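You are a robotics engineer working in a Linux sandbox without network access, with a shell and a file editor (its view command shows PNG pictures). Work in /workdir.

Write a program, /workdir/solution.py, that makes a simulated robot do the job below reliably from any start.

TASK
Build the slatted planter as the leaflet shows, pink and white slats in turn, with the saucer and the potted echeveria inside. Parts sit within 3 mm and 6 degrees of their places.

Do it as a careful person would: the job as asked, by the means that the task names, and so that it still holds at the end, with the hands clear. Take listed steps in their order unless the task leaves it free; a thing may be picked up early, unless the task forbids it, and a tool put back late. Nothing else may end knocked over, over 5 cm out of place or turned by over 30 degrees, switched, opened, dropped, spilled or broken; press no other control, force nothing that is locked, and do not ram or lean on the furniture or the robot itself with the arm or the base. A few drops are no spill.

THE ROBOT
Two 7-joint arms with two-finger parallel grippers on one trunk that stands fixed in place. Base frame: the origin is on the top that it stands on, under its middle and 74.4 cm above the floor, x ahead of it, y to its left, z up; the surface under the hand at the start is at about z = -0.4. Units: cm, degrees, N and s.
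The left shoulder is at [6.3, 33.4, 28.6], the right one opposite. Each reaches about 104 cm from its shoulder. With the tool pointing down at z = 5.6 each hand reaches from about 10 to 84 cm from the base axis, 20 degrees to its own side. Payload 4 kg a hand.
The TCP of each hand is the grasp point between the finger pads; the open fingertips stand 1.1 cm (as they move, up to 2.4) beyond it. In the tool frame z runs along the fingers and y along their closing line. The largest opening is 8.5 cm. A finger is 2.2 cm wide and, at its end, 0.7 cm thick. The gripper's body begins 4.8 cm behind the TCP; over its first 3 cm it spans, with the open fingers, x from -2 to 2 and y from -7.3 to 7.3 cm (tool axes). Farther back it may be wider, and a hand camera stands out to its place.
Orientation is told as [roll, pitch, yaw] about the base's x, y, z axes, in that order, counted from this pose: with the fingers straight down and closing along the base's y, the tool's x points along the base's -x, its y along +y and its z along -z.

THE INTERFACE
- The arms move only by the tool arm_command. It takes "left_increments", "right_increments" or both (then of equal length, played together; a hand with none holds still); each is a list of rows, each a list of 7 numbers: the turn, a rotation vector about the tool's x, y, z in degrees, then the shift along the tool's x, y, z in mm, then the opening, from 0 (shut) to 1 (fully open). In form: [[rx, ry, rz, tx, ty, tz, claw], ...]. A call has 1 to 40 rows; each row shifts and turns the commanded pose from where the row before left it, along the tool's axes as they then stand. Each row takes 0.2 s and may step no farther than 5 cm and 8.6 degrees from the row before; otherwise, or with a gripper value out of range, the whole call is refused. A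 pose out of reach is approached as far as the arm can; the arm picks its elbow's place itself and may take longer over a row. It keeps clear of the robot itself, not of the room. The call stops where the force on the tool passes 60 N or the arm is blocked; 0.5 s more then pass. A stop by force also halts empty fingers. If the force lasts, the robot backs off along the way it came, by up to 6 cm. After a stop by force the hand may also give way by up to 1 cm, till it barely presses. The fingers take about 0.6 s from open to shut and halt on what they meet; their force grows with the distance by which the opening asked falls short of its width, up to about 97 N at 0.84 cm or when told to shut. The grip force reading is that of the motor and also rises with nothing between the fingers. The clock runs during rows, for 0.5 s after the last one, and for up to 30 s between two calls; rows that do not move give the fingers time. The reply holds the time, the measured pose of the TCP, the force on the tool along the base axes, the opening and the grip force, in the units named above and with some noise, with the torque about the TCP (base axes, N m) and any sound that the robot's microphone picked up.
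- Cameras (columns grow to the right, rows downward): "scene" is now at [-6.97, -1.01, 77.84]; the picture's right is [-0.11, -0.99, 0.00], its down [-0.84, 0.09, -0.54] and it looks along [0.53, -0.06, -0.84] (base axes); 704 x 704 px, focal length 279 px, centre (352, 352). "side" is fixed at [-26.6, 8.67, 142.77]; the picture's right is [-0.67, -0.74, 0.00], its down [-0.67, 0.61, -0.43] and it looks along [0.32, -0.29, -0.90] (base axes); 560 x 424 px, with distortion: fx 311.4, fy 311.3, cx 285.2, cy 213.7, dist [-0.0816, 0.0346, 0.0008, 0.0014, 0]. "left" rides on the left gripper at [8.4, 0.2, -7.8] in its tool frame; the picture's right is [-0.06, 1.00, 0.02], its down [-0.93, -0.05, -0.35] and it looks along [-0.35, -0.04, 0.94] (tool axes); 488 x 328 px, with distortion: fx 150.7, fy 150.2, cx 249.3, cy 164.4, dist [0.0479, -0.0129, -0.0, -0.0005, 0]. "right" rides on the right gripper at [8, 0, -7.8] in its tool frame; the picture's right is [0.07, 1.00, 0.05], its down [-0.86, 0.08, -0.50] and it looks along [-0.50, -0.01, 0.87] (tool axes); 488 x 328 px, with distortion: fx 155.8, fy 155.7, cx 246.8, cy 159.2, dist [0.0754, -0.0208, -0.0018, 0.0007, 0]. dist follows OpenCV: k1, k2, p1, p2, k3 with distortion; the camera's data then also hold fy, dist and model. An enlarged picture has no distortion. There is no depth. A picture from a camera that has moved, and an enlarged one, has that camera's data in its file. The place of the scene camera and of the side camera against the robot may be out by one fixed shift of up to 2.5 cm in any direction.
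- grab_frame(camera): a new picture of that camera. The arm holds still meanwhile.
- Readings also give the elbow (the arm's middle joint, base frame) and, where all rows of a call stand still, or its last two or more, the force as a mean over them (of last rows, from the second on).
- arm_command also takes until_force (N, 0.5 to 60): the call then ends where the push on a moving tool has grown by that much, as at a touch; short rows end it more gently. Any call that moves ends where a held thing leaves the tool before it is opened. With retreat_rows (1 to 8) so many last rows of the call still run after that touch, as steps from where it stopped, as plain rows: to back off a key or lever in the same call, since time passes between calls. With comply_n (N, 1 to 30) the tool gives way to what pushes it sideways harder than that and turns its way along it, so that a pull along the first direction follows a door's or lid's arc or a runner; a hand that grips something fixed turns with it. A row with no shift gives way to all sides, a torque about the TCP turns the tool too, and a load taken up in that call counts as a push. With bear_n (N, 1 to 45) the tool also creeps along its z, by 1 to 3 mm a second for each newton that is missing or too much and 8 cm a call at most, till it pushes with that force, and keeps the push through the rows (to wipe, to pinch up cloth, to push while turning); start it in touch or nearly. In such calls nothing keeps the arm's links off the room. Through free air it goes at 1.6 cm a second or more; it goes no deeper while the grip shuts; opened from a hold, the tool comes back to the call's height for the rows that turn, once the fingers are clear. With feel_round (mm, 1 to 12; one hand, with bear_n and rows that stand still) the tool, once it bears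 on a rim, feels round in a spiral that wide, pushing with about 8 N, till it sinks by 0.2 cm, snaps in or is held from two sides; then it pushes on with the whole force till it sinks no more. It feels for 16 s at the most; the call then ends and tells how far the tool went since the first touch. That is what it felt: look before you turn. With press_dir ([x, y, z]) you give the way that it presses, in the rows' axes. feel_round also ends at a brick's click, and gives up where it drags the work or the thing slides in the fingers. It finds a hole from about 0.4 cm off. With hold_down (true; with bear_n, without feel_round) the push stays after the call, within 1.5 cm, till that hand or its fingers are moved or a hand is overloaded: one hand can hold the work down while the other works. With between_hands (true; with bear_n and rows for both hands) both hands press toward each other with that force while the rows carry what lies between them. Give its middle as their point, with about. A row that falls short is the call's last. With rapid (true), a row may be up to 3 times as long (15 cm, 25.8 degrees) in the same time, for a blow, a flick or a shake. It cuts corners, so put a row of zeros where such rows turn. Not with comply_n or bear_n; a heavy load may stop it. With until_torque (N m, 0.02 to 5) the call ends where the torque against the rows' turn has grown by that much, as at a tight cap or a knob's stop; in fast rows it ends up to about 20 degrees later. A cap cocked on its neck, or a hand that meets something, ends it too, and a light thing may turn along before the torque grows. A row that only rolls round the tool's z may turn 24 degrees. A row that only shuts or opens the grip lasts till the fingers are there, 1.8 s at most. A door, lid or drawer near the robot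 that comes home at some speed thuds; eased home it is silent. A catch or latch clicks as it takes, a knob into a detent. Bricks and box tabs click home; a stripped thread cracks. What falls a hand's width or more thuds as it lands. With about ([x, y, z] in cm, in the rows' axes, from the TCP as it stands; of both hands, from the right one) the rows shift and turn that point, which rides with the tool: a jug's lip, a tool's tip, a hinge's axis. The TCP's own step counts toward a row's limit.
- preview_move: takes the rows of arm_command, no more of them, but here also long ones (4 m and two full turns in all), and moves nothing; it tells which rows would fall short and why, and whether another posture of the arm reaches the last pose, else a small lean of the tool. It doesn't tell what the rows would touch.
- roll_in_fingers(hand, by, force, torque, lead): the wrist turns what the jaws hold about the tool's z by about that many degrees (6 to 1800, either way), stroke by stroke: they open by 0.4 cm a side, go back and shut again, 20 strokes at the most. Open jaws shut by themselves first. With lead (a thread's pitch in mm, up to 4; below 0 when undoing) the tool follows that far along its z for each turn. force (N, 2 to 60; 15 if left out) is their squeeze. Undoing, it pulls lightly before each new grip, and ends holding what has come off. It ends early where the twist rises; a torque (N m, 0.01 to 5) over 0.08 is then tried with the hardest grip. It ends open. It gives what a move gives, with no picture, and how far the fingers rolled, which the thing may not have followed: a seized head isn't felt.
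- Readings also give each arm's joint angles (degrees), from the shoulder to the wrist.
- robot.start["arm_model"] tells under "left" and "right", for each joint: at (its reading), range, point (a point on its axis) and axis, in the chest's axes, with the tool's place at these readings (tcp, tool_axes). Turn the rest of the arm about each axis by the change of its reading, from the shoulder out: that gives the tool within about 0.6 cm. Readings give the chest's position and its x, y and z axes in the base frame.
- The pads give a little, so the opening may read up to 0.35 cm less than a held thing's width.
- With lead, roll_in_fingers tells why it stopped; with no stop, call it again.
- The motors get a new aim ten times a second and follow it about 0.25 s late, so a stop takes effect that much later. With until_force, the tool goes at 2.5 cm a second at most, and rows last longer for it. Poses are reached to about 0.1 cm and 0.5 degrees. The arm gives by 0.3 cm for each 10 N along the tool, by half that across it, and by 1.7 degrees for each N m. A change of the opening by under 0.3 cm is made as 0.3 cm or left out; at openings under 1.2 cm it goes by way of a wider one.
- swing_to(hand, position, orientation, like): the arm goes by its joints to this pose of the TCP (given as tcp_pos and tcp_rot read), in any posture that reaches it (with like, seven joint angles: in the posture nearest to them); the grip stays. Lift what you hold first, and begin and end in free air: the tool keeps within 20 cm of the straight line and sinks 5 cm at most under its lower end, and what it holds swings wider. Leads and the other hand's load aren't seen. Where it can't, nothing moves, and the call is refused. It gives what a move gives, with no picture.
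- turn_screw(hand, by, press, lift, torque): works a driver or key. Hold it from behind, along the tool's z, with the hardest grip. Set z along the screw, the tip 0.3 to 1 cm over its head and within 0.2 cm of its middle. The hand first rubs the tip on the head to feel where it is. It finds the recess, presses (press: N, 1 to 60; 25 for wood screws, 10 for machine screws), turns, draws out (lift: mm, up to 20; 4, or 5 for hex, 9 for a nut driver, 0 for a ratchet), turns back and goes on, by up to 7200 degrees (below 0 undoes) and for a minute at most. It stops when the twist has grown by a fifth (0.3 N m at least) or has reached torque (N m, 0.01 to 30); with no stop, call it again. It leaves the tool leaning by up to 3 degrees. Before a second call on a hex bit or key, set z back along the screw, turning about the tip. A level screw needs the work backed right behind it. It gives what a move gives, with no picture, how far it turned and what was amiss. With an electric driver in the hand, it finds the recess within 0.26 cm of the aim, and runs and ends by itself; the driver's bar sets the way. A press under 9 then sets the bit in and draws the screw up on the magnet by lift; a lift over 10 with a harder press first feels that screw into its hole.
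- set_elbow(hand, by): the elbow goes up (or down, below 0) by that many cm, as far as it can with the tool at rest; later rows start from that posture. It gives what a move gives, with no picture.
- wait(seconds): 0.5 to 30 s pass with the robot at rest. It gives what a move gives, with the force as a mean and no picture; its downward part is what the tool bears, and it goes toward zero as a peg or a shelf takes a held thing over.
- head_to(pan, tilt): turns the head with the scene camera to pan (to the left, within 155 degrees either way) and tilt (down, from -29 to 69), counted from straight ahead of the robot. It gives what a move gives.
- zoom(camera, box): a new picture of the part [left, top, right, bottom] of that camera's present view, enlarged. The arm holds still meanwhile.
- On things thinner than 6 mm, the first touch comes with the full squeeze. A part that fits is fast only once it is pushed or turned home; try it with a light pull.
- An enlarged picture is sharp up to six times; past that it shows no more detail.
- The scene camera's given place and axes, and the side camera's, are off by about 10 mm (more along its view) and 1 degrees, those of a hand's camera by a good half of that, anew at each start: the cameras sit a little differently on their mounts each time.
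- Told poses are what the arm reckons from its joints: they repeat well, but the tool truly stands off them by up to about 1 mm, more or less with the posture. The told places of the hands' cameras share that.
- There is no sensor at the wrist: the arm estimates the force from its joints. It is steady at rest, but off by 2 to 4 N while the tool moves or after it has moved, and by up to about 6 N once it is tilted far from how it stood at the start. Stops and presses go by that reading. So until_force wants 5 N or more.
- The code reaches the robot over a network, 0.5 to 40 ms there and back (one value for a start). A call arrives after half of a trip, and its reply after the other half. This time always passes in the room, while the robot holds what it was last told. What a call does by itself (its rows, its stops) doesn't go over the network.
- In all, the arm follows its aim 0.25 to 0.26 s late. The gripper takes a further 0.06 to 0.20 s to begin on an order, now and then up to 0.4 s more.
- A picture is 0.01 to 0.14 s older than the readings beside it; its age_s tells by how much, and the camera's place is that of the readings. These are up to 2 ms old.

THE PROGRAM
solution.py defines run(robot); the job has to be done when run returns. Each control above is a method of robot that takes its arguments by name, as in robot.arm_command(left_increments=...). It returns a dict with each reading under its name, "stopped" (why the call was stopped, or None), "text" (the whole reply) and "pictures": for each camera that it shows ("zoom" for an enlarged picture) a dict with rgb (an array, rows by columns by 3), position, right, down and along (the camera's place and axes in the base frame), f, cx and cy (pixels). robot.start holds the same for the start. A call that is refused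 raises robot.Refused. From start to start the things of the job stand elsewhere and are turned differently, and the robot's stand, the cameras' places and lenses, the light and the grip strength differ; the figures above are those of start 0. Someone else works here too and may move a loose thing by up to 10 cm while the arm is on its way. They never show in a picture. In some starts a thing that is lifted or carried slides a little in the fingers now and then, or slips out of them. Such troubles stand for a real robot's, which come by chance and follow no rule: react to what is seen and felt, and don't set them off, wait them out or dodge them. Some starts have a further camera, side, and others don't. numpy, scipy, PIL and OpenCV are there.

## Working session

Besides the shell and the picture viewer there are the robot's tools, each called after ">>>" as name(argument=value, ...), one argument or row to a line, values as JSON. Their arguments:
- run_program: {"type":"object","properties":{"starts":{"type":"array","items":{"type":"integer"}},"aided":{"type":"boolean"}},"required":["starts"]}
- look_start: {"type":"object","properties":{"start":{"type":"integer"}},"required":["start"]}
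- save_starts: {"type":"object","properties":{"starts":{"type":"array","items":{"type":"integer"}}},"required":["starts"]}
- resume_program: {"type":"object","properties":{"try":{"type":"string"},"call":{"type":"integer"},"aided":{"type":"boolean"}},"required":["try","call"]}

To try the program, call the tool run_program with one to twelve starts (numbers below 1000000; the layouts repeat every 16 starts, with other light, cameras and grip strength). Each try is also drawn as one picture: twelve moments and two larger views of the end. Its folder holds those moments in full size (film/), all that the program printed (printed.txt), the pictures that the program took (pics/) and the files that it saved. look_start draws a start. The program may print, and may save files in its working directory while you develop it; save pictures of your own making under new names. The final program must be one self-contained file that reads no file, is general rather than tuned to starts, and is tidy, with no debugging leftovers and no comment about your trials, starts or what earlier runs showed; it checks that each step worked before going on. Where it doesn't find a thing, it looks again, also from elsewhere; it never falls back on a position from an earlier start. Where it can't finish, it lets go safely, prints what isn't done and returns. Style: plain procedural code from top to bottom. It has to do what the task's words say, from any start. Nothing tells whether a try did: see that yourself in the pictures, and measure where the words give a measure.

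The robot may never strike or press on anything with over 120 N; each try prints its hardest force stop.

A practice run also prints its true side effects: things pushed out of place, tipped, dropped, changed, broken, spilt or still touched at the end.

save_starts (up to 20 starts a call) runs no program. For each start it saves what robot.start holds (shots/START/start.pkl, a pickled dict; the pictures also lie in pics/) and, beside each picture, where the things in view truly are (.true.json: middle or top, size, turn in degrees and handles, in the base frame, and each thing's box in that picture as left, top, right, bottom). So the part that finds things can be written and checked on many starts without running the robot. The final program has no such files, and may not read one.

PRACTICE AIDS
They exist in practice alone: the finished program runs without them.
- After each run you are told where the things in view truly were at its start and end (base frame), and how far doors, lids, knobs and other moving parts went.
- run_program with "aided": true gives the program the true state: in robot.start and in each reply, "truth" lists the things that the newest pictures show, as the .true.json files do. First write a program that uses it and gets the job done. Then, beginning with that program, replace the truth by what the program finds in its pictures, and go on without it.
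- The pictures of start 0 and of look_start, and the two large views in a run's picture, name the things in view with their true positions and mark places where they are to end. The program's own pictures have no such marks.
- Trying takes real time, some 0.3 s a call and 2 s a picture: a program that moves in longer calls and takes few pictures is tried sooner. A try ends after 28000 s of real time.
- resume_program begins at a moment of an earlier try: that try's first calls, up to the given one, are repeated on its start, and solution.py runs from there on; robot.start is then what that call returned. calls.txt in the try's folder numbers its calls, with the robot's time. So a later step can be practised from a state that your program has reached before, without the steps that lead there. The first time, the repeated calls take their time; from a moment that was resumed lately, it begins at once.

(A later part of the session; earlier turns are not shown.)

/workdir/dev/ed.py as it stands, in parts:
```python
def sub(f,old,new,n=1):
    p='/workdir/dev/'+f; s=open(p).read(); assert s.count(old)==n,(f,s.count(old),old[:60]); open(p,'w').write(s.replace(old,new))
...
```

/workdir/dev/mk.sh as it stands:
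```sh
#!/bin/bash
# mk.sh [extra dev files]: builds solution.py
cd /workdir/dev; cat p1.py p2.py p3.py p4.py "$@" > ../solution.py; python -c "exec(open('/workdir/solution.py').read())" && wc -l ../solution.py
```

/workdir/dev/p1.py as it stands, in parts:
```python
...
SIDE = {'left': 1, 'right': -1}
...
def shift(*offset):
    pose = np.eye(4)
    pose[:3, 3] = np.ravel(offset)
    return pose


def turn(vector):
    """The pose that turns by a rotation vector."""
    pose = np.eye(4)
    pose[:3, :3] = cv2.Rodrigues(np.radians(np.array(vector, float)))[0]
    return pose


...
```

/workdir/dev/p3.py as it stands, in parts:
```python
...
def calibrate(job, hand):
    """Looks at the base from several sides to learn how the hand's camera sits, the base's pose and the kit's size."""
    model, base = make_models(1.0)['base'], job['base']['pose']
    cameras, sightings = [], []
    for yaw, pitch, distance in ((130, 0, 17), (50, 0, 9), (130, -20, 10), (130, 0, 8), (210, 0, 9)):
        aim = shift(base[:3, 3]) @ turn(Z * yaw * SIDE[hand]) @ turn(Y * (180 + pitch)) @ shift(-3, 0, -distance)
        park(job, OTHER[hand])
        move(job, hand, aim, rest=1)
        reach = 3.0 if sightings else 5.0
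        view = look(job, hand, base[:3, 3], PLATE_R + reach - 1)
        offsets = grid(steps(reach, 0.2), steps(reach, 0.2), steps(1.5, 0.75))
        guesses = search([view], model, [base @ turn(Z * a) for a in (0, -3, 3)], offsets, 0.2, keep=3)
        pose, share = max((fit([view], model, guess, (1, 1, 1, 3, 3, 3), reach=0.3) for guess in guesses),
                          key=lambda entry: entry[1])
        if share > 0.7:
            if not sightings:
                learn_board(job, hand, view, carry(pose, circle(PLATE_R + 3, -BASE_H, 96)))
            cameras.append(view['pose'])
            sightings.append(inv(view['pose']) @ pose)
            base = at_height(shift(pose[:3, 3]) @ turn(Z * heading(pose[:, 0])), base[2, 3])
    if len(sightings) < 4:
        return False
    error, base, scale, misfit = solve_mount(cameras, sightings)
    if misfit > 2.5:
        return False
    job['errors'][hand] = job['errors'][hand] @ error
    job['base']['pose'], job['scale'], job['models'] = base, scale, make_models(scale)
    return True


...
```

```bash
cd /workdir/dev && cat p4.py
```

```text
# ---------------------------------------------------------------- choosing a grip and a seat

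def slat_flips():
    return [np.eye(4)] + [turn(180 * axis) for axis in (Z, X, Y)]


def grip(frame, depth, width, margin, cost=0.0, final=True):
    """A grip whose fingertips reach so deep along the frame's z; with a final one the part can be built in."""
    return {'hold': frame @ shift(0, 0, depth - fingertip(width)), 'width': width, 'cost': cost, 'final': final,
            'opening': min(FULL_OPENING, width + margin)}


def slat_grips(scale, upright):
    down, grips = turn(Y * 180), []
    for flip in slat_flips():
        end = flip @ shift(0, 0, SLAT_L / 2 * scale - 1.2) @ down
        grips += [grip(end @ turn(Y * lean), 1.3, SLAT_T * scale, 1.9, abs(lean) / 20) for lean in steps(18, 6)]
        if upright:
            continue
        for (roll, width), along, lean, depth in product(((0, SLAT_T), (90, SLAT_W)), (1.0, 1.7), range(0, 106, 15),
                                                         (0.9, 0.5, 0.17, -0.1)):
            frame = flip @ shift(0, 0, along) @ turn(Z * roll) @ down @ turn(Y * lean)
            cost = abs(lean - 90) / 60 + 0.3 / (depth + 0.3) + abs(along - 1.7)
            grips += [grip(frame, depth, width * scale, margin, cost + 0.5 / margin, False) for margin in (1.6, 0.7)]
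    return grips


def grips_for(job, part):
    scale = job['scale']
    if part['kind'] == 'slat':
        return slat_grips(scale, abs(part['pose'][2, 2]) > 0.99)
    if part['kind'] == 'ring':
        inner = np.sqrt((RING_BORE * scale) ** 2 - 1.1 ** 2)
        wall = PLATE_R * scale - inner
        return [grip(pointing_down((0, 0, 0), yaw) @ shift(0, way * (inner + wall / 2), 0), depth, wall, 1.6, 1 - depth)
                for yaw, way, depth in product(range(0, 360, 45), (1, -1), (RING_H * scale, 0.8))]
    radius, depth, margins = (SAUCER_R, 0.95, (1.6, 0.8)) if part['kind'] == 'saucer' else (POT_R, 1.35, (3, 1.6))
    return [grip(pointing_down((0, 0, 0), yaw), depth * scale, 2 * radius * scale, margin, 0.5 / margin)
            for yaw, margin in product(range(0, 360, 15), margins)]


def seats_for(job, part):
    """All the poses, in the base's frame, in which the part is where the leaflet wants it."""
    scale = job['scale']
    if part['kind'] == 'slat':
        slots = [slot_frame(k, scale) @ shift(0, 0, (SLAT_L / 2 - BASE_DEPTH) * scale)
                 for k in range(part['colour'] == 'white', 8, 2)]
        taken = [other['seat'][:3, 3] for other in job['parts'] if 'seat' in other and other is not part]
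        return [slot @ flip for slot in slots if norm(taken - slot[:3, 3], axis=1).min() > 1 for flip in slat_flips()]
    top = {'saucer': SAUCER_H, 'ring': SLAT_L, 'pot': POT_H + SAUCER_FLOOR}[part['kind']] - BASE_DEPTH
    return [shift(0, 0, top * scale) @ turn(Z * yaw) for yaw in range(0, 360, 45 if part['kind'] == 'ring' else 15)]


def release_opening(part, width):
    return width + {'slat': 0.85, 'ring': 1.1, 'saucer': 1.4, 'pot': 2.6}[part['kind']]


def cheapest(options, extra):
    """Of (cost, ...) options the one whose cost with its extra cost is least, or None if none is possible."""
    best, least = None, np.inf
    for option in sorted(options, key=lambda entry: entry[0]):
        if option[0] >= least:
            break
        cost = option[0] + extra(*option[1:])
        if cost < least:
            best, least = (cost, *option[1:]), cost
    return best


def crowding(job, pose, opening, points):
    """A cost for how near the hand comes to other things at this pose and on its way in."""
    room = clearance(job, placed(pose, hand_boxes(opening)), points)
    for back in (2.5, 5):
        if room > 0.05:
            room = min(room, clearance(job, placed(pose @ shift(0, 0, -back), hand_boxes(opening)), points))
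    return 0.6 / room - 0.2 if room > 0.05 else np.inf


def choose_seat(job, hand, part, hold, width, points):
    """The seat that this hand reaches best with this hold: (cost, seat, tool pose) or None."""
    poses = [(seat, job['base']['pose'] @ seat @ hold) for seat in seats_for(job, part)]
    options = [(strain(job, hand, pose), seat, pose) for seat, pose in poses if pose[2, 2] < -0.8]
    return cheapest(options, lambda seat, pose: 0.3 * crowding(job, pose, release_opening(part, width), points))


def choose_grip(job, part, hands):
    """The best hand and grip for the part as it lies: (cost, hand, grip) or None."""
    points, options = obstacles(job, part), []
    for option, hand in product(grips_for(job, part), hands):
        pose = part['pose'] @ option['hold']
        if pose[2, 2] < -0.6:
            failures = sum(who == hand and norm(gap(pose, tried)[3:]) < 20 for who, tried in part.get('failed', []))
            cost = max(strain(job, hand, pose), strain(job, hand, pose @ shift(0, 0, -4)))
            cost += option['cost'] + failures + 0.3 * (hand in job['parked']) + 5 * (not option['final'])
            options.append((cost, hand, option))

    def extra(hand, option):
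        pose = part['pose'] @ option['hold']
        if not clearance(job, placed(pose, gripper_boxes(option['width'])), points):
            return np.inf
        cost = crowding(job, pose, option['opening'], points)
        if option['final'] and cost < np.inf:
            cost += (choose_seat(job, hand, part, option['hold'], option['width'], points) or (np.inf,))[0]
        return cost

    return cheapest(options, extra)


# ---------------------------------------------------------------- finding a part that has moved or fallen

def colour_mask(job, view, part):
    """Where the view shows the part's colour outside the things that are accounted for."""
    mask = (colour_map(view, part['colour']) > 0.5).astype(np.uint8)
    for other in job['parts']:
        points = carry(other['pose'], model_of(job, other)['skin'])
        if other is not part and other['colour'] == part['colour'] and carry(inv(view['pose']), points)[:, 2].min() > 1:
            cv2.fillConvexPoly(mask, cv2.convexHull(np.rint(project(view, points)).astype(np.int32)), 0)
    if part['colour'] == 'white':  # the table is white, too
        pixels = np.dstack(np.indices(mask.shape)[::-1])
        mask[off_board(job, on_level(view, pixels, board_level(job))) > -0.5] = 0
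    size = int(0.3 * view['f'] / (view['pose'][2, 3] - board_level(job))) + 1
    return cv2.morphologyEx(mask, cv2.MORPH_OPEN, np.ones((size, size)))


def likely_places(job, view, part):
    """Where in a wide view the part may lie, by its colour or by a flat slat's outline; the likeliest first."""
    _, _, stats, middles = cv2.connectedComponentsWithStats(colour_mask(job, view, part))
    patches = []
    for area, point in zip(stats[1:, cv2.CC_STAT_AREA], on_level(view, middles[1:], board_level(job) + 1.5)):
        area = area / pixels_per_cm(view, point) ** 2 / radius_of(job, part) ** 2
        if 0.1 < area < 6 and within_fence(job, point):
            patches.append((abs(np.log(area / 1.2)) + norm(point[:2] - part['pose'][:2, 3]) / 10, point))
    places = [point for _, point in sorted(patches, key=lambda entry: entry[0])[:2]]
    if part['kind'] == 'slat':
        spots = part['pose'][:3, 3] + grid(steps(21, 0.35), steps(21, 0.35), [0])
        spots[:, 2] = floor_under(job, spots) + SLAT_T / 2
        flat = [shift(part['pose'][:3, 3]) @ turn(Z * yaw) @ turn(X * 90) for yaw in range(0, 180, 9)]
        pose, share = match(job, [view], part, flat, spots[within_fence(job, spots)] - part['pose'][:3, 3], 0.35,
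                            (1, 1, 0.3, 5, 5, 9), 6)
        if share > SURE and all(norm(point[:2] - pose[:2, 3]) > 2 for point in places):
            places.append(pose[:3, 3])
    return places


def all_poses(job, part, point):
    """The part turned every way about this point, and raised where it would sink into the table."""
    model = model_of(job, part)
    tilts, rolls = {'slat': (range(0, 91, 10), np.arange(0, 180, 22.5)),
                    'ring': (range(0, 91, 10), range(0, 45, 9))}.get(part['kind'], (range(0, 181, 10), [0]))
    poses = []
    for tilt in tilts:
        for yaw, roll in product(np.linspace(0, 360, int(32 * np.sin(np.radians(tilt))) + 1, endpoint=False), rolls):
            pose = shift(point) @ turn(Z * yaw) @ turn(Y * tilt) @ turn(Z * roll) @ inv(bounds(model)[0])
            poses.append(nudged(pose, Z * max(0, floor_under(job, point) - carry(pose, model['skin'])[:, 2].min())))
    return poses


def identify(job, part, point):
    """Looks at this place from three sides for the part, lying in any way; tells whether it is there."""
    hand = nearer_hand(job, point)
    views = look_around(job, hand, point, radius_of(job, part) + 3, easy_yaw(job, hand, point), 3)
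    cells = point + grid(steps(5, 0.3), steps(5, 0.3), np.arange(-2.4, 8, 0.3))
    cells = cells[cells[:, 2] > floor_under(job, cells)]
    for view in views:
        pixels = project(view, cells)
        cells = cells[(pick(colour_mask(job, view, part), pixels) > 0) & in_frame(view, pixels)]
    offsets = grid(steps(1.4, 0.35), steps(1.4, 0.35), (0, 0.45, 0.9, 1.35))
    for middle in [cells.mean(0), point] if len(cells) > 20 else [point]:
        pose, share = match(job, views, part, all_poses(job, part, middle - Z), offsets, 0.35, (1, 1, 1, 15, 15, 15), 16)
        pose, share = match(job, views, part, [pose], grid(*[steps(0.3, 0.15)] * 3), 0.15, (1, 1, 1, 9, 9, 9))
        if share > SURE:
            part['pose'] = pose
            return True
    return False


def seek(job, part):
    """Searches for a part that isn't where it was: from the hand, from the head, and from the hand farther off."""
    last = np.r_[part['pose'][:2, 3], board_level(job)]
    for offset in ((0, 0, 0), None, (7, 0, 0), (0, 12, 0), (0, -12, 0)):
        if offset is None:
            view = look_from_head(job, last, 25)
        else:
            hand = nearer_hand(job, last + offset)
            over = pointing_down(last + offset + 22 * Z, easy_yaw(job, hand, last + offset))
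            cruise_to(job, hand, over @ shift(-3, 0, 0))
            view = look(job, hand, last + offset, 22)
        if part['kind'] != 'slat':
            part['pose'] = shift(*last[:2], part['home'][2, 3])
            if spot_upright(job, view, part):
                hand = nearer_hand(job, part['pose'][:3, 3])
                if locate(job, hand, part, easy_yaw(job, hand, part['pose'][:3, 3])):
                    return True
        if any(identify(job, part, point) for point in likely_places(job, view, part)):
            return True
    return False


def watch_pot(job, hand, part):
    """The pot is tall enough to be in a hand's way, so where it is near the part, see where it stands now."""
    pot = next(other for other in job['parts'] if other['kind'] == 'pot')
    apart = norm(pot['pose'][:2, 3] - part['pose'][:2, 3])
    if pot is part or 'seat' in pot or apart > (18 if part['pose'][2, 3] > board_level(job) + 3 else 24):
        return
    before = pot['pose']
    seen = spot_upright(job, look(job, hand, middle_of(job, pot), 14), pot, 0.35)
    if not seen or norm(gap(before, pot['pose'])[:2]) > 1:
        for view in look_around(job, hand, middle_of(job, pot), 14, yaw_of(job['aim'][hand])):
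            spot_upright(job, view, pot, 0.35)


# ---------------------------------------------------------------- picking up

def holding(job, hand, part):
    """Whether the fingers are held apart by the part."""
    width = job['now'][hand + '_grip_width']
    return width > max(0.3, job['opening'][hand] + 0.07) and abs(width - part['width']) < 0.7


def close_on(job, hand, part, choice, views):
    """Comes up to the part, measures it once more from near, and grips it; tells whether it is held."""
    model, others = model_of(job, part), boxes_near(job, part['pose'][:3, 3], part)
    if not move(job, hand, part['pose'] @ choice['hold'] @ shift(0, 0, -4), rest=1):
        return False
    view = look(job, hand, middle_of(job, part), radius_of(job, part) + 0.8)
    pose, _ = fit(views + [view], model, part['pose'], (0.3, 0.3, 0.15, 0.7, 0.7, 2), others)
    if fit([view], model, pose, (0.05, 0.05, 0.05, 0.3, 0.3, 0.3), others, 0.1)[1] < 0.8 * SURE:
        return False
    part['pose'], part['width'], goal = pose, choice['width'], pose @ choice['hold']
    settle(job, hand, goal @ shift(0, 0, -3))
    move(job, hand, goal, stride=0.5, until_force=TOUCH)
    if norm(gap(job['aim'][hand], goal)[:3]) > 0.25 or not settle(job, hand, job['aim'][hand]):
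        return False
    set_opening(job, hand, {'slat': 0, 'ring': choice['width'] - 1}.get(part['kind'], choice['width'] - 0.4))
    part['held'] = inv(tool_pose(job, hand)) @ pose
    return holding(job, hand, part)


def back_off(job, hand, opening):
    set_opening(job, hand, opening)
    move(job, hand, job['aim'][hand] @ shift(0, 0, -4), stride=1.5)


def pick_up(job, part):
    """Finds the part and grips it; gives the hand and the grip, or None."""
    views = None
    if not part.pop('lost', False):
        _, hand, choice = choose_grip(job, part, SIDE) or (0, nearer_hand(job, part['pose'][:3, 3]), None)
        yaw = yaw_of(part['pose'] @ choice['hold']) if choice else easy_yaw(job, hand, part['pose'][:3, 3])
        views = locate(job, hand, part, yaw)
    if not views:
        part['lost'] = not seek(job, part)
        return None
    watch_pot(job, hand, part)
    plan = choose_grip(job, part, [hand])
    if not plan:
        return None
    choice = plan[2]
    goal = part['pose'] @ choice['hold']
    near = goal @ shift(0, 0, -4)
    job['opening'][hand] = choice['opening']
    if cruise_to(job, hand, at_height(near, max(near[2, 3], board_level(job) + CRUISE))):
        if close_on(job, hand, part, choice, views):
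            return hand, choice
        back_off(job, hand, choice['opening'])
    part.setdefault('failed', []).append((hand, goal))
    return None


# ---------------------------------------------------------------- carrying and building in

def slide_of(view, held, down, scale):
    """How far a slat that shows only its narrow side has slid: that side is plain, and ends at the shoulders."""
    side = np.sign(carry(inv(held), view['pose'][:3, 3])[0])
    strip = grid([side * SLAT_W / 2], (-0.1, 0, 0.1), np.linspace(-1, 1, 100) * (SLAT_L / 2 - TENON_L)) * scale
    slides, scores = np.arange(-0.9, 2.0, 0.02), []
    for slide in slides:
        points = carry(held, strip) + slide * down
        pixels = project(view, points)
        slope = sum(pick(slopes, pixels) * way for slopes, way in zip(view['slopes'], unit(pixels[99] - pixels[0])))
        slope[hidden(view['pose'][:3, 3], points, view['hides'])] = 0
        slope = norm(slope.reshape(3, 100, 3).mean(0), axis=1)
        clear = slope / (slope + 0.03)
        scores.append(clear[0] + clear[-1] - clear[7:-7].max() - 0.15 * min(1, abs(slide) / 0.3))
    return slides[np.argmax(scores)]


def measure_held(job, hand, part):
    """Sees how the part sits in the fingers, where it may have slid; tells whether it is still there."""
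    if not holding(job, hand, part):
        return False
    tool, model, held = tool_pose(job, hand), model_of(job, part), part['held']
    part['pose'], down = tool @ held, -tool[2, :3]
    view = look(job, hand, middle_of(job, part), radius_of(job, part) + 0.8)
    view['pose'] = inv(tool) @ view['pose']
    view['hides'] = placed(inv(tool), view['hides'] + boxes_near(job, tool[:3, 3], part))
    if part['kind'] == 'slat' and abs(held[1, 1]) > 0.9:
        slide = slide_of(view, held, down, job['scale'])
        held, _ = fit([view], model, nudged(held, down * slide * (abs(slide) > 0.17)), (0.002, 0.15, 0.002, 0.5, 0.01, 0.5))
    else:
        tilted = [nudged(held, 0, X * tilt) for tilt in (steps(12, 4) if part['kind'] == 'ring' else [0])]
        held, share = fit([view], model, held, (0.04, 0.15, 0.02, 0.5, 0.1, 1))
        for guess in search([view], model, tilted, np.outer(np.arange(-0.6, 1.6, 0.1), down), 0.1):
            pose, seen = fit([view], model, guess, (0.3, 0.3, 1, 8, 8, 3))
            if seen > share + 0.05:
                held, share = pose, seen
    part['held'], part['pose'] = held, tool @ held
    return True


def carry_to(job, hand, part, goal):
    """Lifts the part till its way is free, and takes it to a place over the goal."""
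    start, points = job['aim'][hand], obstacles(job, part)
    boxes = hand_boxes(part['width']) + placed(part['held'], [bounds(model_of(job, part))])
    for height in max(start[2, 3], goal[2, 3]) + np.arange(0, 20):
        ends = at_height(start, height), at_height(goal, height)
        way = [ends[0]] + route(job, hand, *ends, 1.5)
        if all(clearance(job, placed(nudged(pose, -Z), boxes), points) > 0.7 for pose in way):
            break
    arrived = move(job, hand, ends[0], stride=2.0) and move(job, hand, ends[1], stride=3.0, rest=1)
    part['pose'] = tool_pose(job, hand) @ part['held']
    return arrived


def lower_into(job, hand, goal, entry):
    """Feels down to the goal, which lies so deep in its seat; gives how far above the goal the hand stops."""
    for force in (TOUCH, TOUCH, 2.5 * TOUCH):
        move(job, hand, at_height(job['aim'][hand], goal[2, 3] - 0.35), stride=0.3, until_force=force)
        left = tool_pose(job, hand)[2, 3] - goal[2, 3]
        if left < 0.3 or abs(left - entry) < 0.35:
            break
    return left


def build_in(job, hand, part):
    """Takes the held part to its seat and lets go of it there; tells whether it went in."""
    plan = choose_seat(job, hand, part, inv(part['held']), part['width'], obstacles(job, part))
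    if not plan or not carry_to(job, hand, part, plan[2]):
        return False
    seat, entry = plan[1], BASE_DEPTH * job['scale']
    hover = (SLAT_L if part['kind'] == 'pot' else entry) + 1.1
    for x, y in ((0, 0), (0, 0), (0.22, 0), (-0.22, 0), (0, 0.2), (0, -0.2), (0.45, 0), (-0.45, 0)):
        if not measure_held(job, hand, part):
            return False
        move(job, hand, nudged(job['base']['pose'] @ seat @ inv(part['held']), Z * hover), stride=2.0, rest=1)
        if not measure_held(job, hand, part):
            return False
        measure_planter(job, [look(job, hand, job['base']['pose'][:3, 3] + 2 * Z, PLATE_R + 1.8)], part)
        goal = job['base']['pose'] @ seat @ shift(x, y, 0) @ inv(part['held'])
        settle(job, hand, nudged(goal, Z * (hover - 0.3)))
        left = lower_into(job, hand, goal, entry)
        if left < (0.3 if part['kind'] in ('slat', 'ring') else 0.55) or not holding(job, hand, part):
            part['seat'], part['pose'] = seat, job['base']['pose'] @ seat
            back_off(job, hand, release_opening(part, part['width']))
            return True
        move(job, hand, at_height(job['aim'][hand], goal[2, 3] + hover), stride=1.0, rest=1)
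    return False


def set_aside(job, hand, part):
    """Puts the held part down on a free spot of the board."""
    points, here = obstacles(job, part), part['pose'][:3, 3]
    spots = np.r_[here[:2], board_level(job)] + grid(steps(26, 2), steps(26, 2), [0])
    spots = spots[off_board(job, spots) < -4]
    room = cKDTree(points[:, :2]).query(spots[:, :2])[0]
    spot = spots[np.argmax(np.minimum(room, 7) - norm(spots - here, axis=1) / 15)]
    pose = part['pose']
    up = pose[:3, 1] * np.sign(pose[2, 1]) if part['kind'] == 'slat' else pose[:3, 2]
    if between(up, Z) < 50:
        pose = nudged(pose, 0, swing(up, Z))
    pose = nudged(pose, spot - (*here[:2], carry(pose, model_of(job, part)['skin'])[:, 2].min()))
    goal = pose @ inv(part['held'])
    if carry_to(job, hand, part, goal) and move(job, hand, nudged(goal, 2 * Z), stride=2.0):
        move(job, hand, nudged(goal, -0.3 * Z), stride=0.3, until_force=TOUCH)
    part['pose'] = tool_pose(job, hand) @ part['held']
    back_off(job, hand, release_opening(part, part['width']))


def hand_over(job, giver, part):
    """Passes a slat to the other hand, which takes it by its free end; gives the hand that holds it then."""
    taker, options = OTHER[giver], []
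    for choice, yaw, tilt in product(slat_grips(job['scale'], True), steps(40, 20), steps(30, 15)):
        relative = part['held'] @ choice['hold']
        if choice['cost'] == 0 and relative[:3, 2] @ (part['held'][:3, 3] - 2 * Z) < 0:
            down, across = unit(Z + relative[:3, 2]), unit(Z - relative[:3, 2]) * SIDE[taker]
            give = np.eye(4)
            give[:3, :3] = np.cross(down, across), across, -down
            give = shift(job['base']['pose'][:3, 3] + (9, 0, 15)) @ turn(Z * yaw) @ turn(X * tilt) @ give
            cost = strain(job, giver, give) + strain(job, taker, give @ relative) + (abs(yaw) + abs(tilt)) / 100
            options.append((cost, give, choice))
    points = obstacles(job, part)
    plan = cheapest(options, lambda give, choice: crowding(job, give, part['width'], points)
                    + crowding(job, give @ part['held'] @ choice['hold'], choice['opening'], points))
    if not plan or not carry_to(job, giver, part, plan[1]) or not measure_held(job, giver, part):
        return giver
    choice, given, views = plan[2], dict(part), []
    goal = part['pose'] @ choice['hold']
    job['opening'][taker] = choice['opening']
    move(job, taker, goal @ shift(0, 0, -16))
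    for aside in (6, -6):
        move(job, taker, goal @ shift(-3, aside, -7), rest=1)
        views.append(look(job, taker, part['pose'][:3, 3], radius_of(job, part) + 1))
        views[-1]['hides'] += placed(tool_pose(job, giver), gripper_boxes(part['width']))
    part['pose'], share = match(job, views, part, [part['pose']], grid(*[steps(0.6, 0.2)] * 3), 0.2, (1, 1, 1, 5, 5, 5))
    if share > 0.8 * SURE and close_on(job, taker, part, choice, views):
        back_off(job, giver, given['width'] + 2)
        leaver = giver
    else:
        part.update(given)
        back_off(job, taker, choice['opening'])
        leaver = taker
    move(job, leaver, job['aim'][leaver] @ shift(0, 0, -10))
    park(job, leaver)
    return OTHER[leaver]


def is_seated(job, hand, parts):
    """Looks whether these parts sit in their seats; those that don't are marked as lost."""
    centre = job['base']['pose'][:3, 3] + 3 * Z
    views = look_around(job, hand, centre, PLATE_R + 2, yaw_of(job['aim'][hand]))
    measure_planter(job, views, None)
    for part in parts:
        pose, share = match(job, views, part, [part['pose']], grid([0], [0], np.arange(0, 1.2, 0.2)), 0.2,
                            (0.3, 0.3, 0.3, 3, 3, 3))
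        off = gap(part['pose'] @ bounds(model_of(job, part))[0], pose @ bounds(model_of(job, part))[0])
        if share < 0.8 * SURE or norm(off[:3]) > 0.3 or norm(off[3:5]) > 5:
            del part['seat']
            part['pose'], part['lost'] = pose, share < 0.8 * SURE
    return all('seat' in part for part in parts)


def install(job, part):
    """Gets one part into its seat, trying again where it moves, slips or jams; tells whether it is in."""
    for _ in range(12):
        taken = pick_up(job, part)
        if part.get('lost'):
            return False
        if not taken:
            continue
        hand, choice = taken
        holder = hand if choice['final'] else hand_over(job, hand, part)
        if (choice['final'] or holder != hand) and build_in(job, holder, part):
            if is_seated(job, holder, [part]):
                return True
        elif holding(job, holder, part):
            set_aside(job, holder, part)
        else:
            print('The %s slipped out of the fingers.' % name_of(part))
            part['lost'] = True
            back_off(job, holder, release_opening(part, part['width']))
    return False


# ---------------------------------------------------------------- the job

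def name_of(part):
    return {'slat': part['colour'] + ' slat', 'ring': 'top ring', 'pot': 'potted echeveria'}.get(part['kind'], 'saucer')


def still_to_do(job):
    """The parts that aren't built in, in the leaflet's order; of like ones, those near the working hand first."""
    order = ['saucer', 'pink slat', 'white slat', 'top ring', 'potted echeveria']
    side = -1 if 'left' in job['parked'] else 1
    loose = [part for part in job['parts'] if part['kind'] != 'rack' and 'seat' not in part]
    return sorted(loose, key=lambda part: (order.index(name_of(part)), -side * part['pose'][1, 3]))


def run(robot):
    job = begin(robot)
    missing = survey(job)
    while not missing and still_to_do(job):
        if not install(job, still_to_do(job)[0]):
            break
    for hand in SIDE:
        park(job, hand)
    if missing:
        print('Not done: nothing is built, as the %s could not be found.' % missing)
    elif still_to_do(job):
        print('Not done; still to be built in: %s.' % ', '.join(name_of(part) for part in still_to_do(job)))
    else:
        print('The planter is built.')
```

```bash
cd /workdir/dev && cat hook.py && cat ed.py sm.py v.py off.py && ls /workdir /workdir/runs 2>/dev/null | head -80
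```

```text
# ======== development hook
import pickle, time, traceback
np.set_printoptions(precision=2, suppress=True, linewidth=220)
DEV = {'views': [], 'lines': [], 'depth': 0, 'job': None}
def say(*a):
    j = DEV['job']; DEV['lines'].append('%6.1f v%-3d ' % (j['now']['t'] if j else 0, len(DEV['views'])) + ' ' * DEV['depth'] + ' '.join(str(x) for x in a))
def p6(T): return np.r_[T[:3, 3], turn_of(T)]
def brief(x):
    if isinstance(x, dict) and 'kind' in x: return '%s/%s@%s' % (x['kind'], x['colour'], x['pose'][:3, 3])
    if isinstance(x, dict) and 'hold' in x: return 'grip(%s w%.2f o%.1f %s)' % (p6(turn(Y*180) @ x['hold']).round(1), x['width'], x['opening'], x['final'])
    if isinstance(x, dict): return '.'
    if isinstance(x, np.ndarray): return str(p6(x) if x.shape == (4, 4) else x if x.size < 7 else '..')
    if isinstance(x, tuple): return '(' + ' '.join(brief(y) for y in x) + ')'
    if isinstance(x, list): return '[%d]' % len(x)
    if isinstance(x, float): return '%.2f' % x
    return str(x)
def traced(name, before=False):
    f = globals()[name]
    def g(*a, **k):
        args = ' '.join(brief(x) for x in a if isinstance(x, str) or (isinstance(x, dict) and 'kind' in x))
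        if before: say('>', name, args)
        DEV['depth'] += 1; t = time.process_time()
        try: r = f(*a, **k)
        finally: DEV['depth'] -= 1
        say(name, args, '->', brief(r), 'cpu%.0f' % (time.process_time() - t) if time.process_time() - t > 2 else '')
        return r
    globals()[name] = g
def after(name, fn):
    f = globals()[name]
    def g(*a, **k):
        pre = [dict(x) if isinstance(x, dict) else x for x in a]
        r = f(*a, **k); fn(r, pre, *a, **k); return r
    globals()[name] = g
def _look(v, pre, job, cam, point, radius):
    v['id'] = len(DEV['views'])
    DEV['views'].append(dict(pic=DEV['pic'], pose=v['pose'], board=v['board'], hides=v['hides'], cam=cam, fits=[], scale=job['scale'],
        parts=[dict(p) for p in job['parts']], tool={h: tool_pose(job, h) for h in SIDE}, t=job['now']['t'], truth=DEV.get('truth'),
        by=[f.name for f in traceback.extract_stack() if f.name not in ('g', '_look')][-3:]))
def _fit(r, pre, views, model, *a, **k):
    for v in views: DEV['views'][v['id']]['fits'].append((next((n for n, m in DEV['job']['models'].items() if m is model), 'base'), DEV['views'][v['id']]['pose'] @ inv(v['pose']) @ r[0], r[1]))
def _truth(part):
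    n = {'slat': 'slat', 'pot': 'echev', 'ring': 'top ring', 'saucer': 'saucer', 'base': 'planter base'}[part['kind']]
    c = middle_of(DEV['job'], part); T = [x for x in DEV.get('truth') or [] if n in x['name']]
    if not T: return ''
    t = min(T, key=lambda x: norm(x['centre'] - c)); return 'TRUE-EST %s tilt %s' % (t['centre'] - c, t['tilt'])
def _held(r, pre, job, hand, part):
    say('held', r, 'change', gap(pre[2]['held'], part['held']), 'shares', np.array([f[2] for f in DEV['views'][-1]['fits']]), 'w', job['now'][hand + '_grip_width'], job['now'][hand + '_finger_force'], _truth(part))
def _move(r, pre, job, hand, *goals, **k):
    n = job['now']
    g = gap(job['aim'][hand], tool_pose(job, hand))
    if norm(g[:3]) > 0.3: say('off', g)
    if not r and 'as much as was asked' not in str(n['stopped']):
        say('MOVE FAILED', hand, brief(goals[-1]) if goals else '', 'at', brief(tool_pose(job, hand)), n[hand + '_joint angles'], str(n['stopped'])[:90], [x[:70] for x in n if x not in job['robot'].start and 'mean' not in x][:3])
def _planter(r, pre, job, views, skip):
    say('planter', r, gap(DEV.setdefault('B', job['base']['pose']), job['base']['pose'])[[0, 1, 5]], np.array([f[2] for f in DEV['views'][-1]['fits']]))
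def _seated(r, pre, job, hand, parts):
    say('seated', r, [(str(gap(p['pose'], f[1])), round(f[2], 2)) for p in parts[:1] for f in sorted([f for f in DEV['views'][-1]['fits'] if f[0] == p['kind']], key=lambda f: -f[2])[:1]], _truth(parts[0]))
after('make_view', lambda r, pre, pic, *a: DEV.update(pic=pic)); after('look', _look); after('fit', _fit); after('measure_held', _held)
after('move', _move); after('measure_planter', _planter); after('is_seated', _seated); after('begin', lambda r, *a: DEV.update(job=r))
for n in 'match spot_upright calibrate solve_mount find_slats choose_grip close_on lower_into carry_to identify likely_places'.split(): traced(n)
for n in 'survey install seek hand_over set_aside'.split(): traced(n, True)
class Spy:
    def __init__(s, r): s.r = r
    def __getattr__(s, n):
        f = getattr(s.r, n)
        if n not in ('zoom', 'swing_to'): return f
        def g(**k):
            try: r = f(**k)
            except s.r.Refused as e: say('REFUSED', n, str(e)[:150]); raise
            DEV['truth'] = r.get('truth'); return r
        return g
_run = run
def run(robot):
    try: _run(Spy(robot))
    except Exception: say(traceback.format_exc()); print('CRASH')
    finally:
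        pickle.dump(DEV['views'], open('log.pkl', 'wb')); open('trace.txt', 'w').write('\n'.join(DEV['lines']) + '\n')
def sub(f,old,new,n=1):
    p='/workdir/dev/'+f; s=open(p).read(); assert s.count(old)==n,(f,s.count(old),old[:60]); open(p,'w').write(s.replace(old,new))
def func(f,name,new):
    """replace top-level function by new text"""
    import re
    p='/workdir/dev/'+f; s=open(p).read(); a=s.index('def '+name+'('); m=re.search(r'\n\n\n(?=\S)|\n*\Z',s[a:])
    open(p,'w').write(s[:a]+new.strip('\n')+s[a+m.start():] if new.strip() else s[:a]+s[a+m.end():])
# sm.py RUNNO [maxlines]: notable events of each try
import sys,glob,re
for d in sorted(glob.glob('/workdir/runs/%s_*'%sys.argv[1]),key=lambda d:int(d.split('start')[1])):
    out=[];cur=''
    for l in open(d+'/trace.txt'):
        l=re.sub(r'\s+',' ',l).strip().replace('np.float64','')
        if '> install' in l: cur=l.split()[4].split('@')[0]
        if 'held True' in l:
            g=[float(x) for x in l.split('change [')[1].split(']')[0].split()]
            t=[float(x) for x in l.split('EST [')[1].split(']')[0].split()] if 'EST' in l else [0]
            if max(map(abs,g[:3]))>.18 or max(map(abs,g[3:]))>2.5 or max(map(abs,t))>.25: out.append(cur+' '+l[:170])
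        elif 'lower_into' in l:
            if abs(float(l.split()[-1]))>.28: out.append(cur+' '+l)
        elif 'left the tool' in l: out.append(cur+' '+' '.join(l.split()[:2])+' DROP at '+' '.join(l.split(' at [')[1].split()[:3]))
        elif re.search(r'FAILED|REFUSED|Error|> seek|> set_aside|> hand_over|> drag|(?<!spot_upright pot)False$|-> False|(planter|seated|held) False|choose_grip.*None',l) and 'spot_upright pot' not in l: out.append(cur+' '+l[:200])
    n=int(sys.argv[2]) if len(sys.argv)>2 else 6
    if out: print('==',d.split('_')[-1],len(out)); print('\n'.join(out[:n]))
# v.py "START:ids START:ids" [cols] [colour] : views with their best fit -> /tmp/m.png   (view id = the vN in trace minus 1)
exec(open('/workdir/dev/off.py').read())
ims=[];lb=[]
for a in sys.argv[1].split():
  r,ids=a.split(':'); L=load(r)
  for i in eval('['+ids+']'):
    l=L[i]; M=make_models(l['scale']); v=viewof(l); best={}
    for k,p,s in l['fits']:
        if s>best.get(k,(0,0))[1]: best[k]=(p,s)
    ims.append(draw(l['pic'],v,[(M[k],p) for k,(p,s) in best.items()])); lb.append('%s:%d %s %s %s'%(r,i,l['cam'],l['by'][-2:],{k:round(float(s),2) for k,(p,s) in best.items()}))
    if len(sys.argv)>3: ims.append((colour_map(v,sys.argv[3])*255).astype(np.uint8)); lb.append('')
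mont(ims,lb,cols=int(sys.argv[2]) if len(sys.argv)>2 else 3,w=400,h=269)
import sys,glob,pickle,json,time
sys.path.insert(0,'/workdir/dev')
exec(open('/workdir/dev/p1.py').read()+open('/workdir/dev/p2.py').read()+open('/workdir/dev/p3.py').read()+open('/workdir/dev/p4.py').read())
from mont import mont
def draw(pic,view,items,others=(),k=2):
    im=cv2.resize(pic['rgb'],None,fx=k,fy=k,interpolation=cv2.INTER_CUBIC)
    for model,pose in items:
        for u in project(view,carry(pose,visible_edges(view,model,pose,list(others))[:,:3])):
            cv2.circle(im,tuple(int(x) for x in np.rint(((u+.5)*k-.5)*8)),10,(0,255,0),-1,cv2.LINE_AA,3)
    return im
def toolof(r,h):
    T=shift(r[h+'_tcp_pos']); T[:3,:3]=Rotation.from_euler('xyz',r[h+'_tcp_rot'],degrees=True).as_matrix()@np.diag([-1,1,-1]); return T
def told(p):
    T=shift(p['position']); T[:3,:3]=Rotation.from_matrix(np.c_[p['right'],p['down'],p['along']]).as_matrix(); return T
def truth(d):
    n=int(d.split('start')[1])%16
    T=json.load(open(f'/workdir/shots/{n}/pics/000_scene.true.json'))['things']; D={x['name']:x for x in T}
    s=D['planter project board']['size'][0]/80; b=D['planter base']
    z=(b['foot_top_z'][1]+b['foot_top_z'][0]+1.7*s+b['centre'][2]+.85*s)/3
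    return shift(*b['centre'][:2],z)@turn(Z*wrap(b['yaw'],90)),s,T
np.set_printoptions(precision=2,suppress=True,linewidth=200)
def rundir(a):
    return sorted(glob.glob('/workdir/runs/'+(a if '_' in a else '*_start'+a)))[-1]
def load(a): return pickle.load(open(rundir(a)+'/log.pkl','rb'))
def viewof(l):
    v=make_view(l['pic'],l['pose'],l['board']); v['hides']=l['hides']; return v
def jobof(l):
    P=[dict(p) for p in l['parts']]
    return dict(scale=l['scale'],models=make_models(l['scale']),parts=P,base=P[0],aim=dict(l['tool']),arms={h:(np.array([6,33.3*SIDE[h],28.6]),42.1,31.4,30.9) for h in SIDE})
/workdir:
dev
pics
runs
shots
solution.py
start0
tr.py

/workdir/runs:
002_start0
003_start0
004_start0
005_start0
006_start0
007_start0
008_start1
008_start10
008_start11
008_start14
008_start2
008_start3
008_start4
008_start5
008_start6
008_start7
008_start8
008_start9
010_start0
011_start0
011_start2
011_start4
011_start5
011_start6
011_start7
011_start8
011_start9
012_start12
012_start13
012_start15
012_start17
012_start19
012_start2
012_start26
012_start27
012_start30
012_start39
012_start5
012_start6
```

View /workdir/start0/pics/000_scene.png

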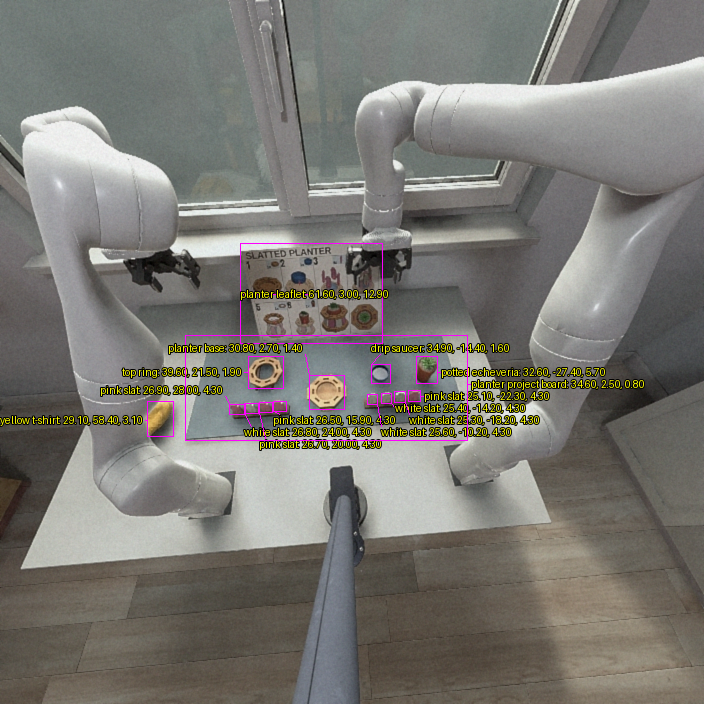

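```bash
cd /workdir/dev && python - <<'E'
from ed import *
sub('p3.py',"""    for yaw, pitch, distance in ((130, 0, 17), (50, 0, 9), (130, -20, 10), (130, 0, 8), (210, 0, 9)):
        aim = shift(base[:3, 3]) @ turn(Z * yaw * SIDE[hand]) @ turn(Y * (180 + pitch)) @ shift(-3, 0, -distance)
""","""    for yaw, pitch, aside, distance in ((130, 0, 0, 17), (50, 0, 0, 9), (130, -20, 0, 10), (130, 0, 7, 10),
                                        (130, 0, -7, 10), (210, 0, 0, 9)):
        aim = shift(base[:3, 3]) @ turn(Z * yaw * SIDE[hand]) @ turn(Y * (180 + pitch)) @ shift(-3, aside, -distance)
""")
sub('p3.py',"if len(sightings) < 4:","if len(sightings) < 5:")
sub('p4.py',"(abs(slide) > 0.17)","(abs(slide) > 0.21)")
E
./mk.sh hook.py
```

```text
1443 ../solution.py
```

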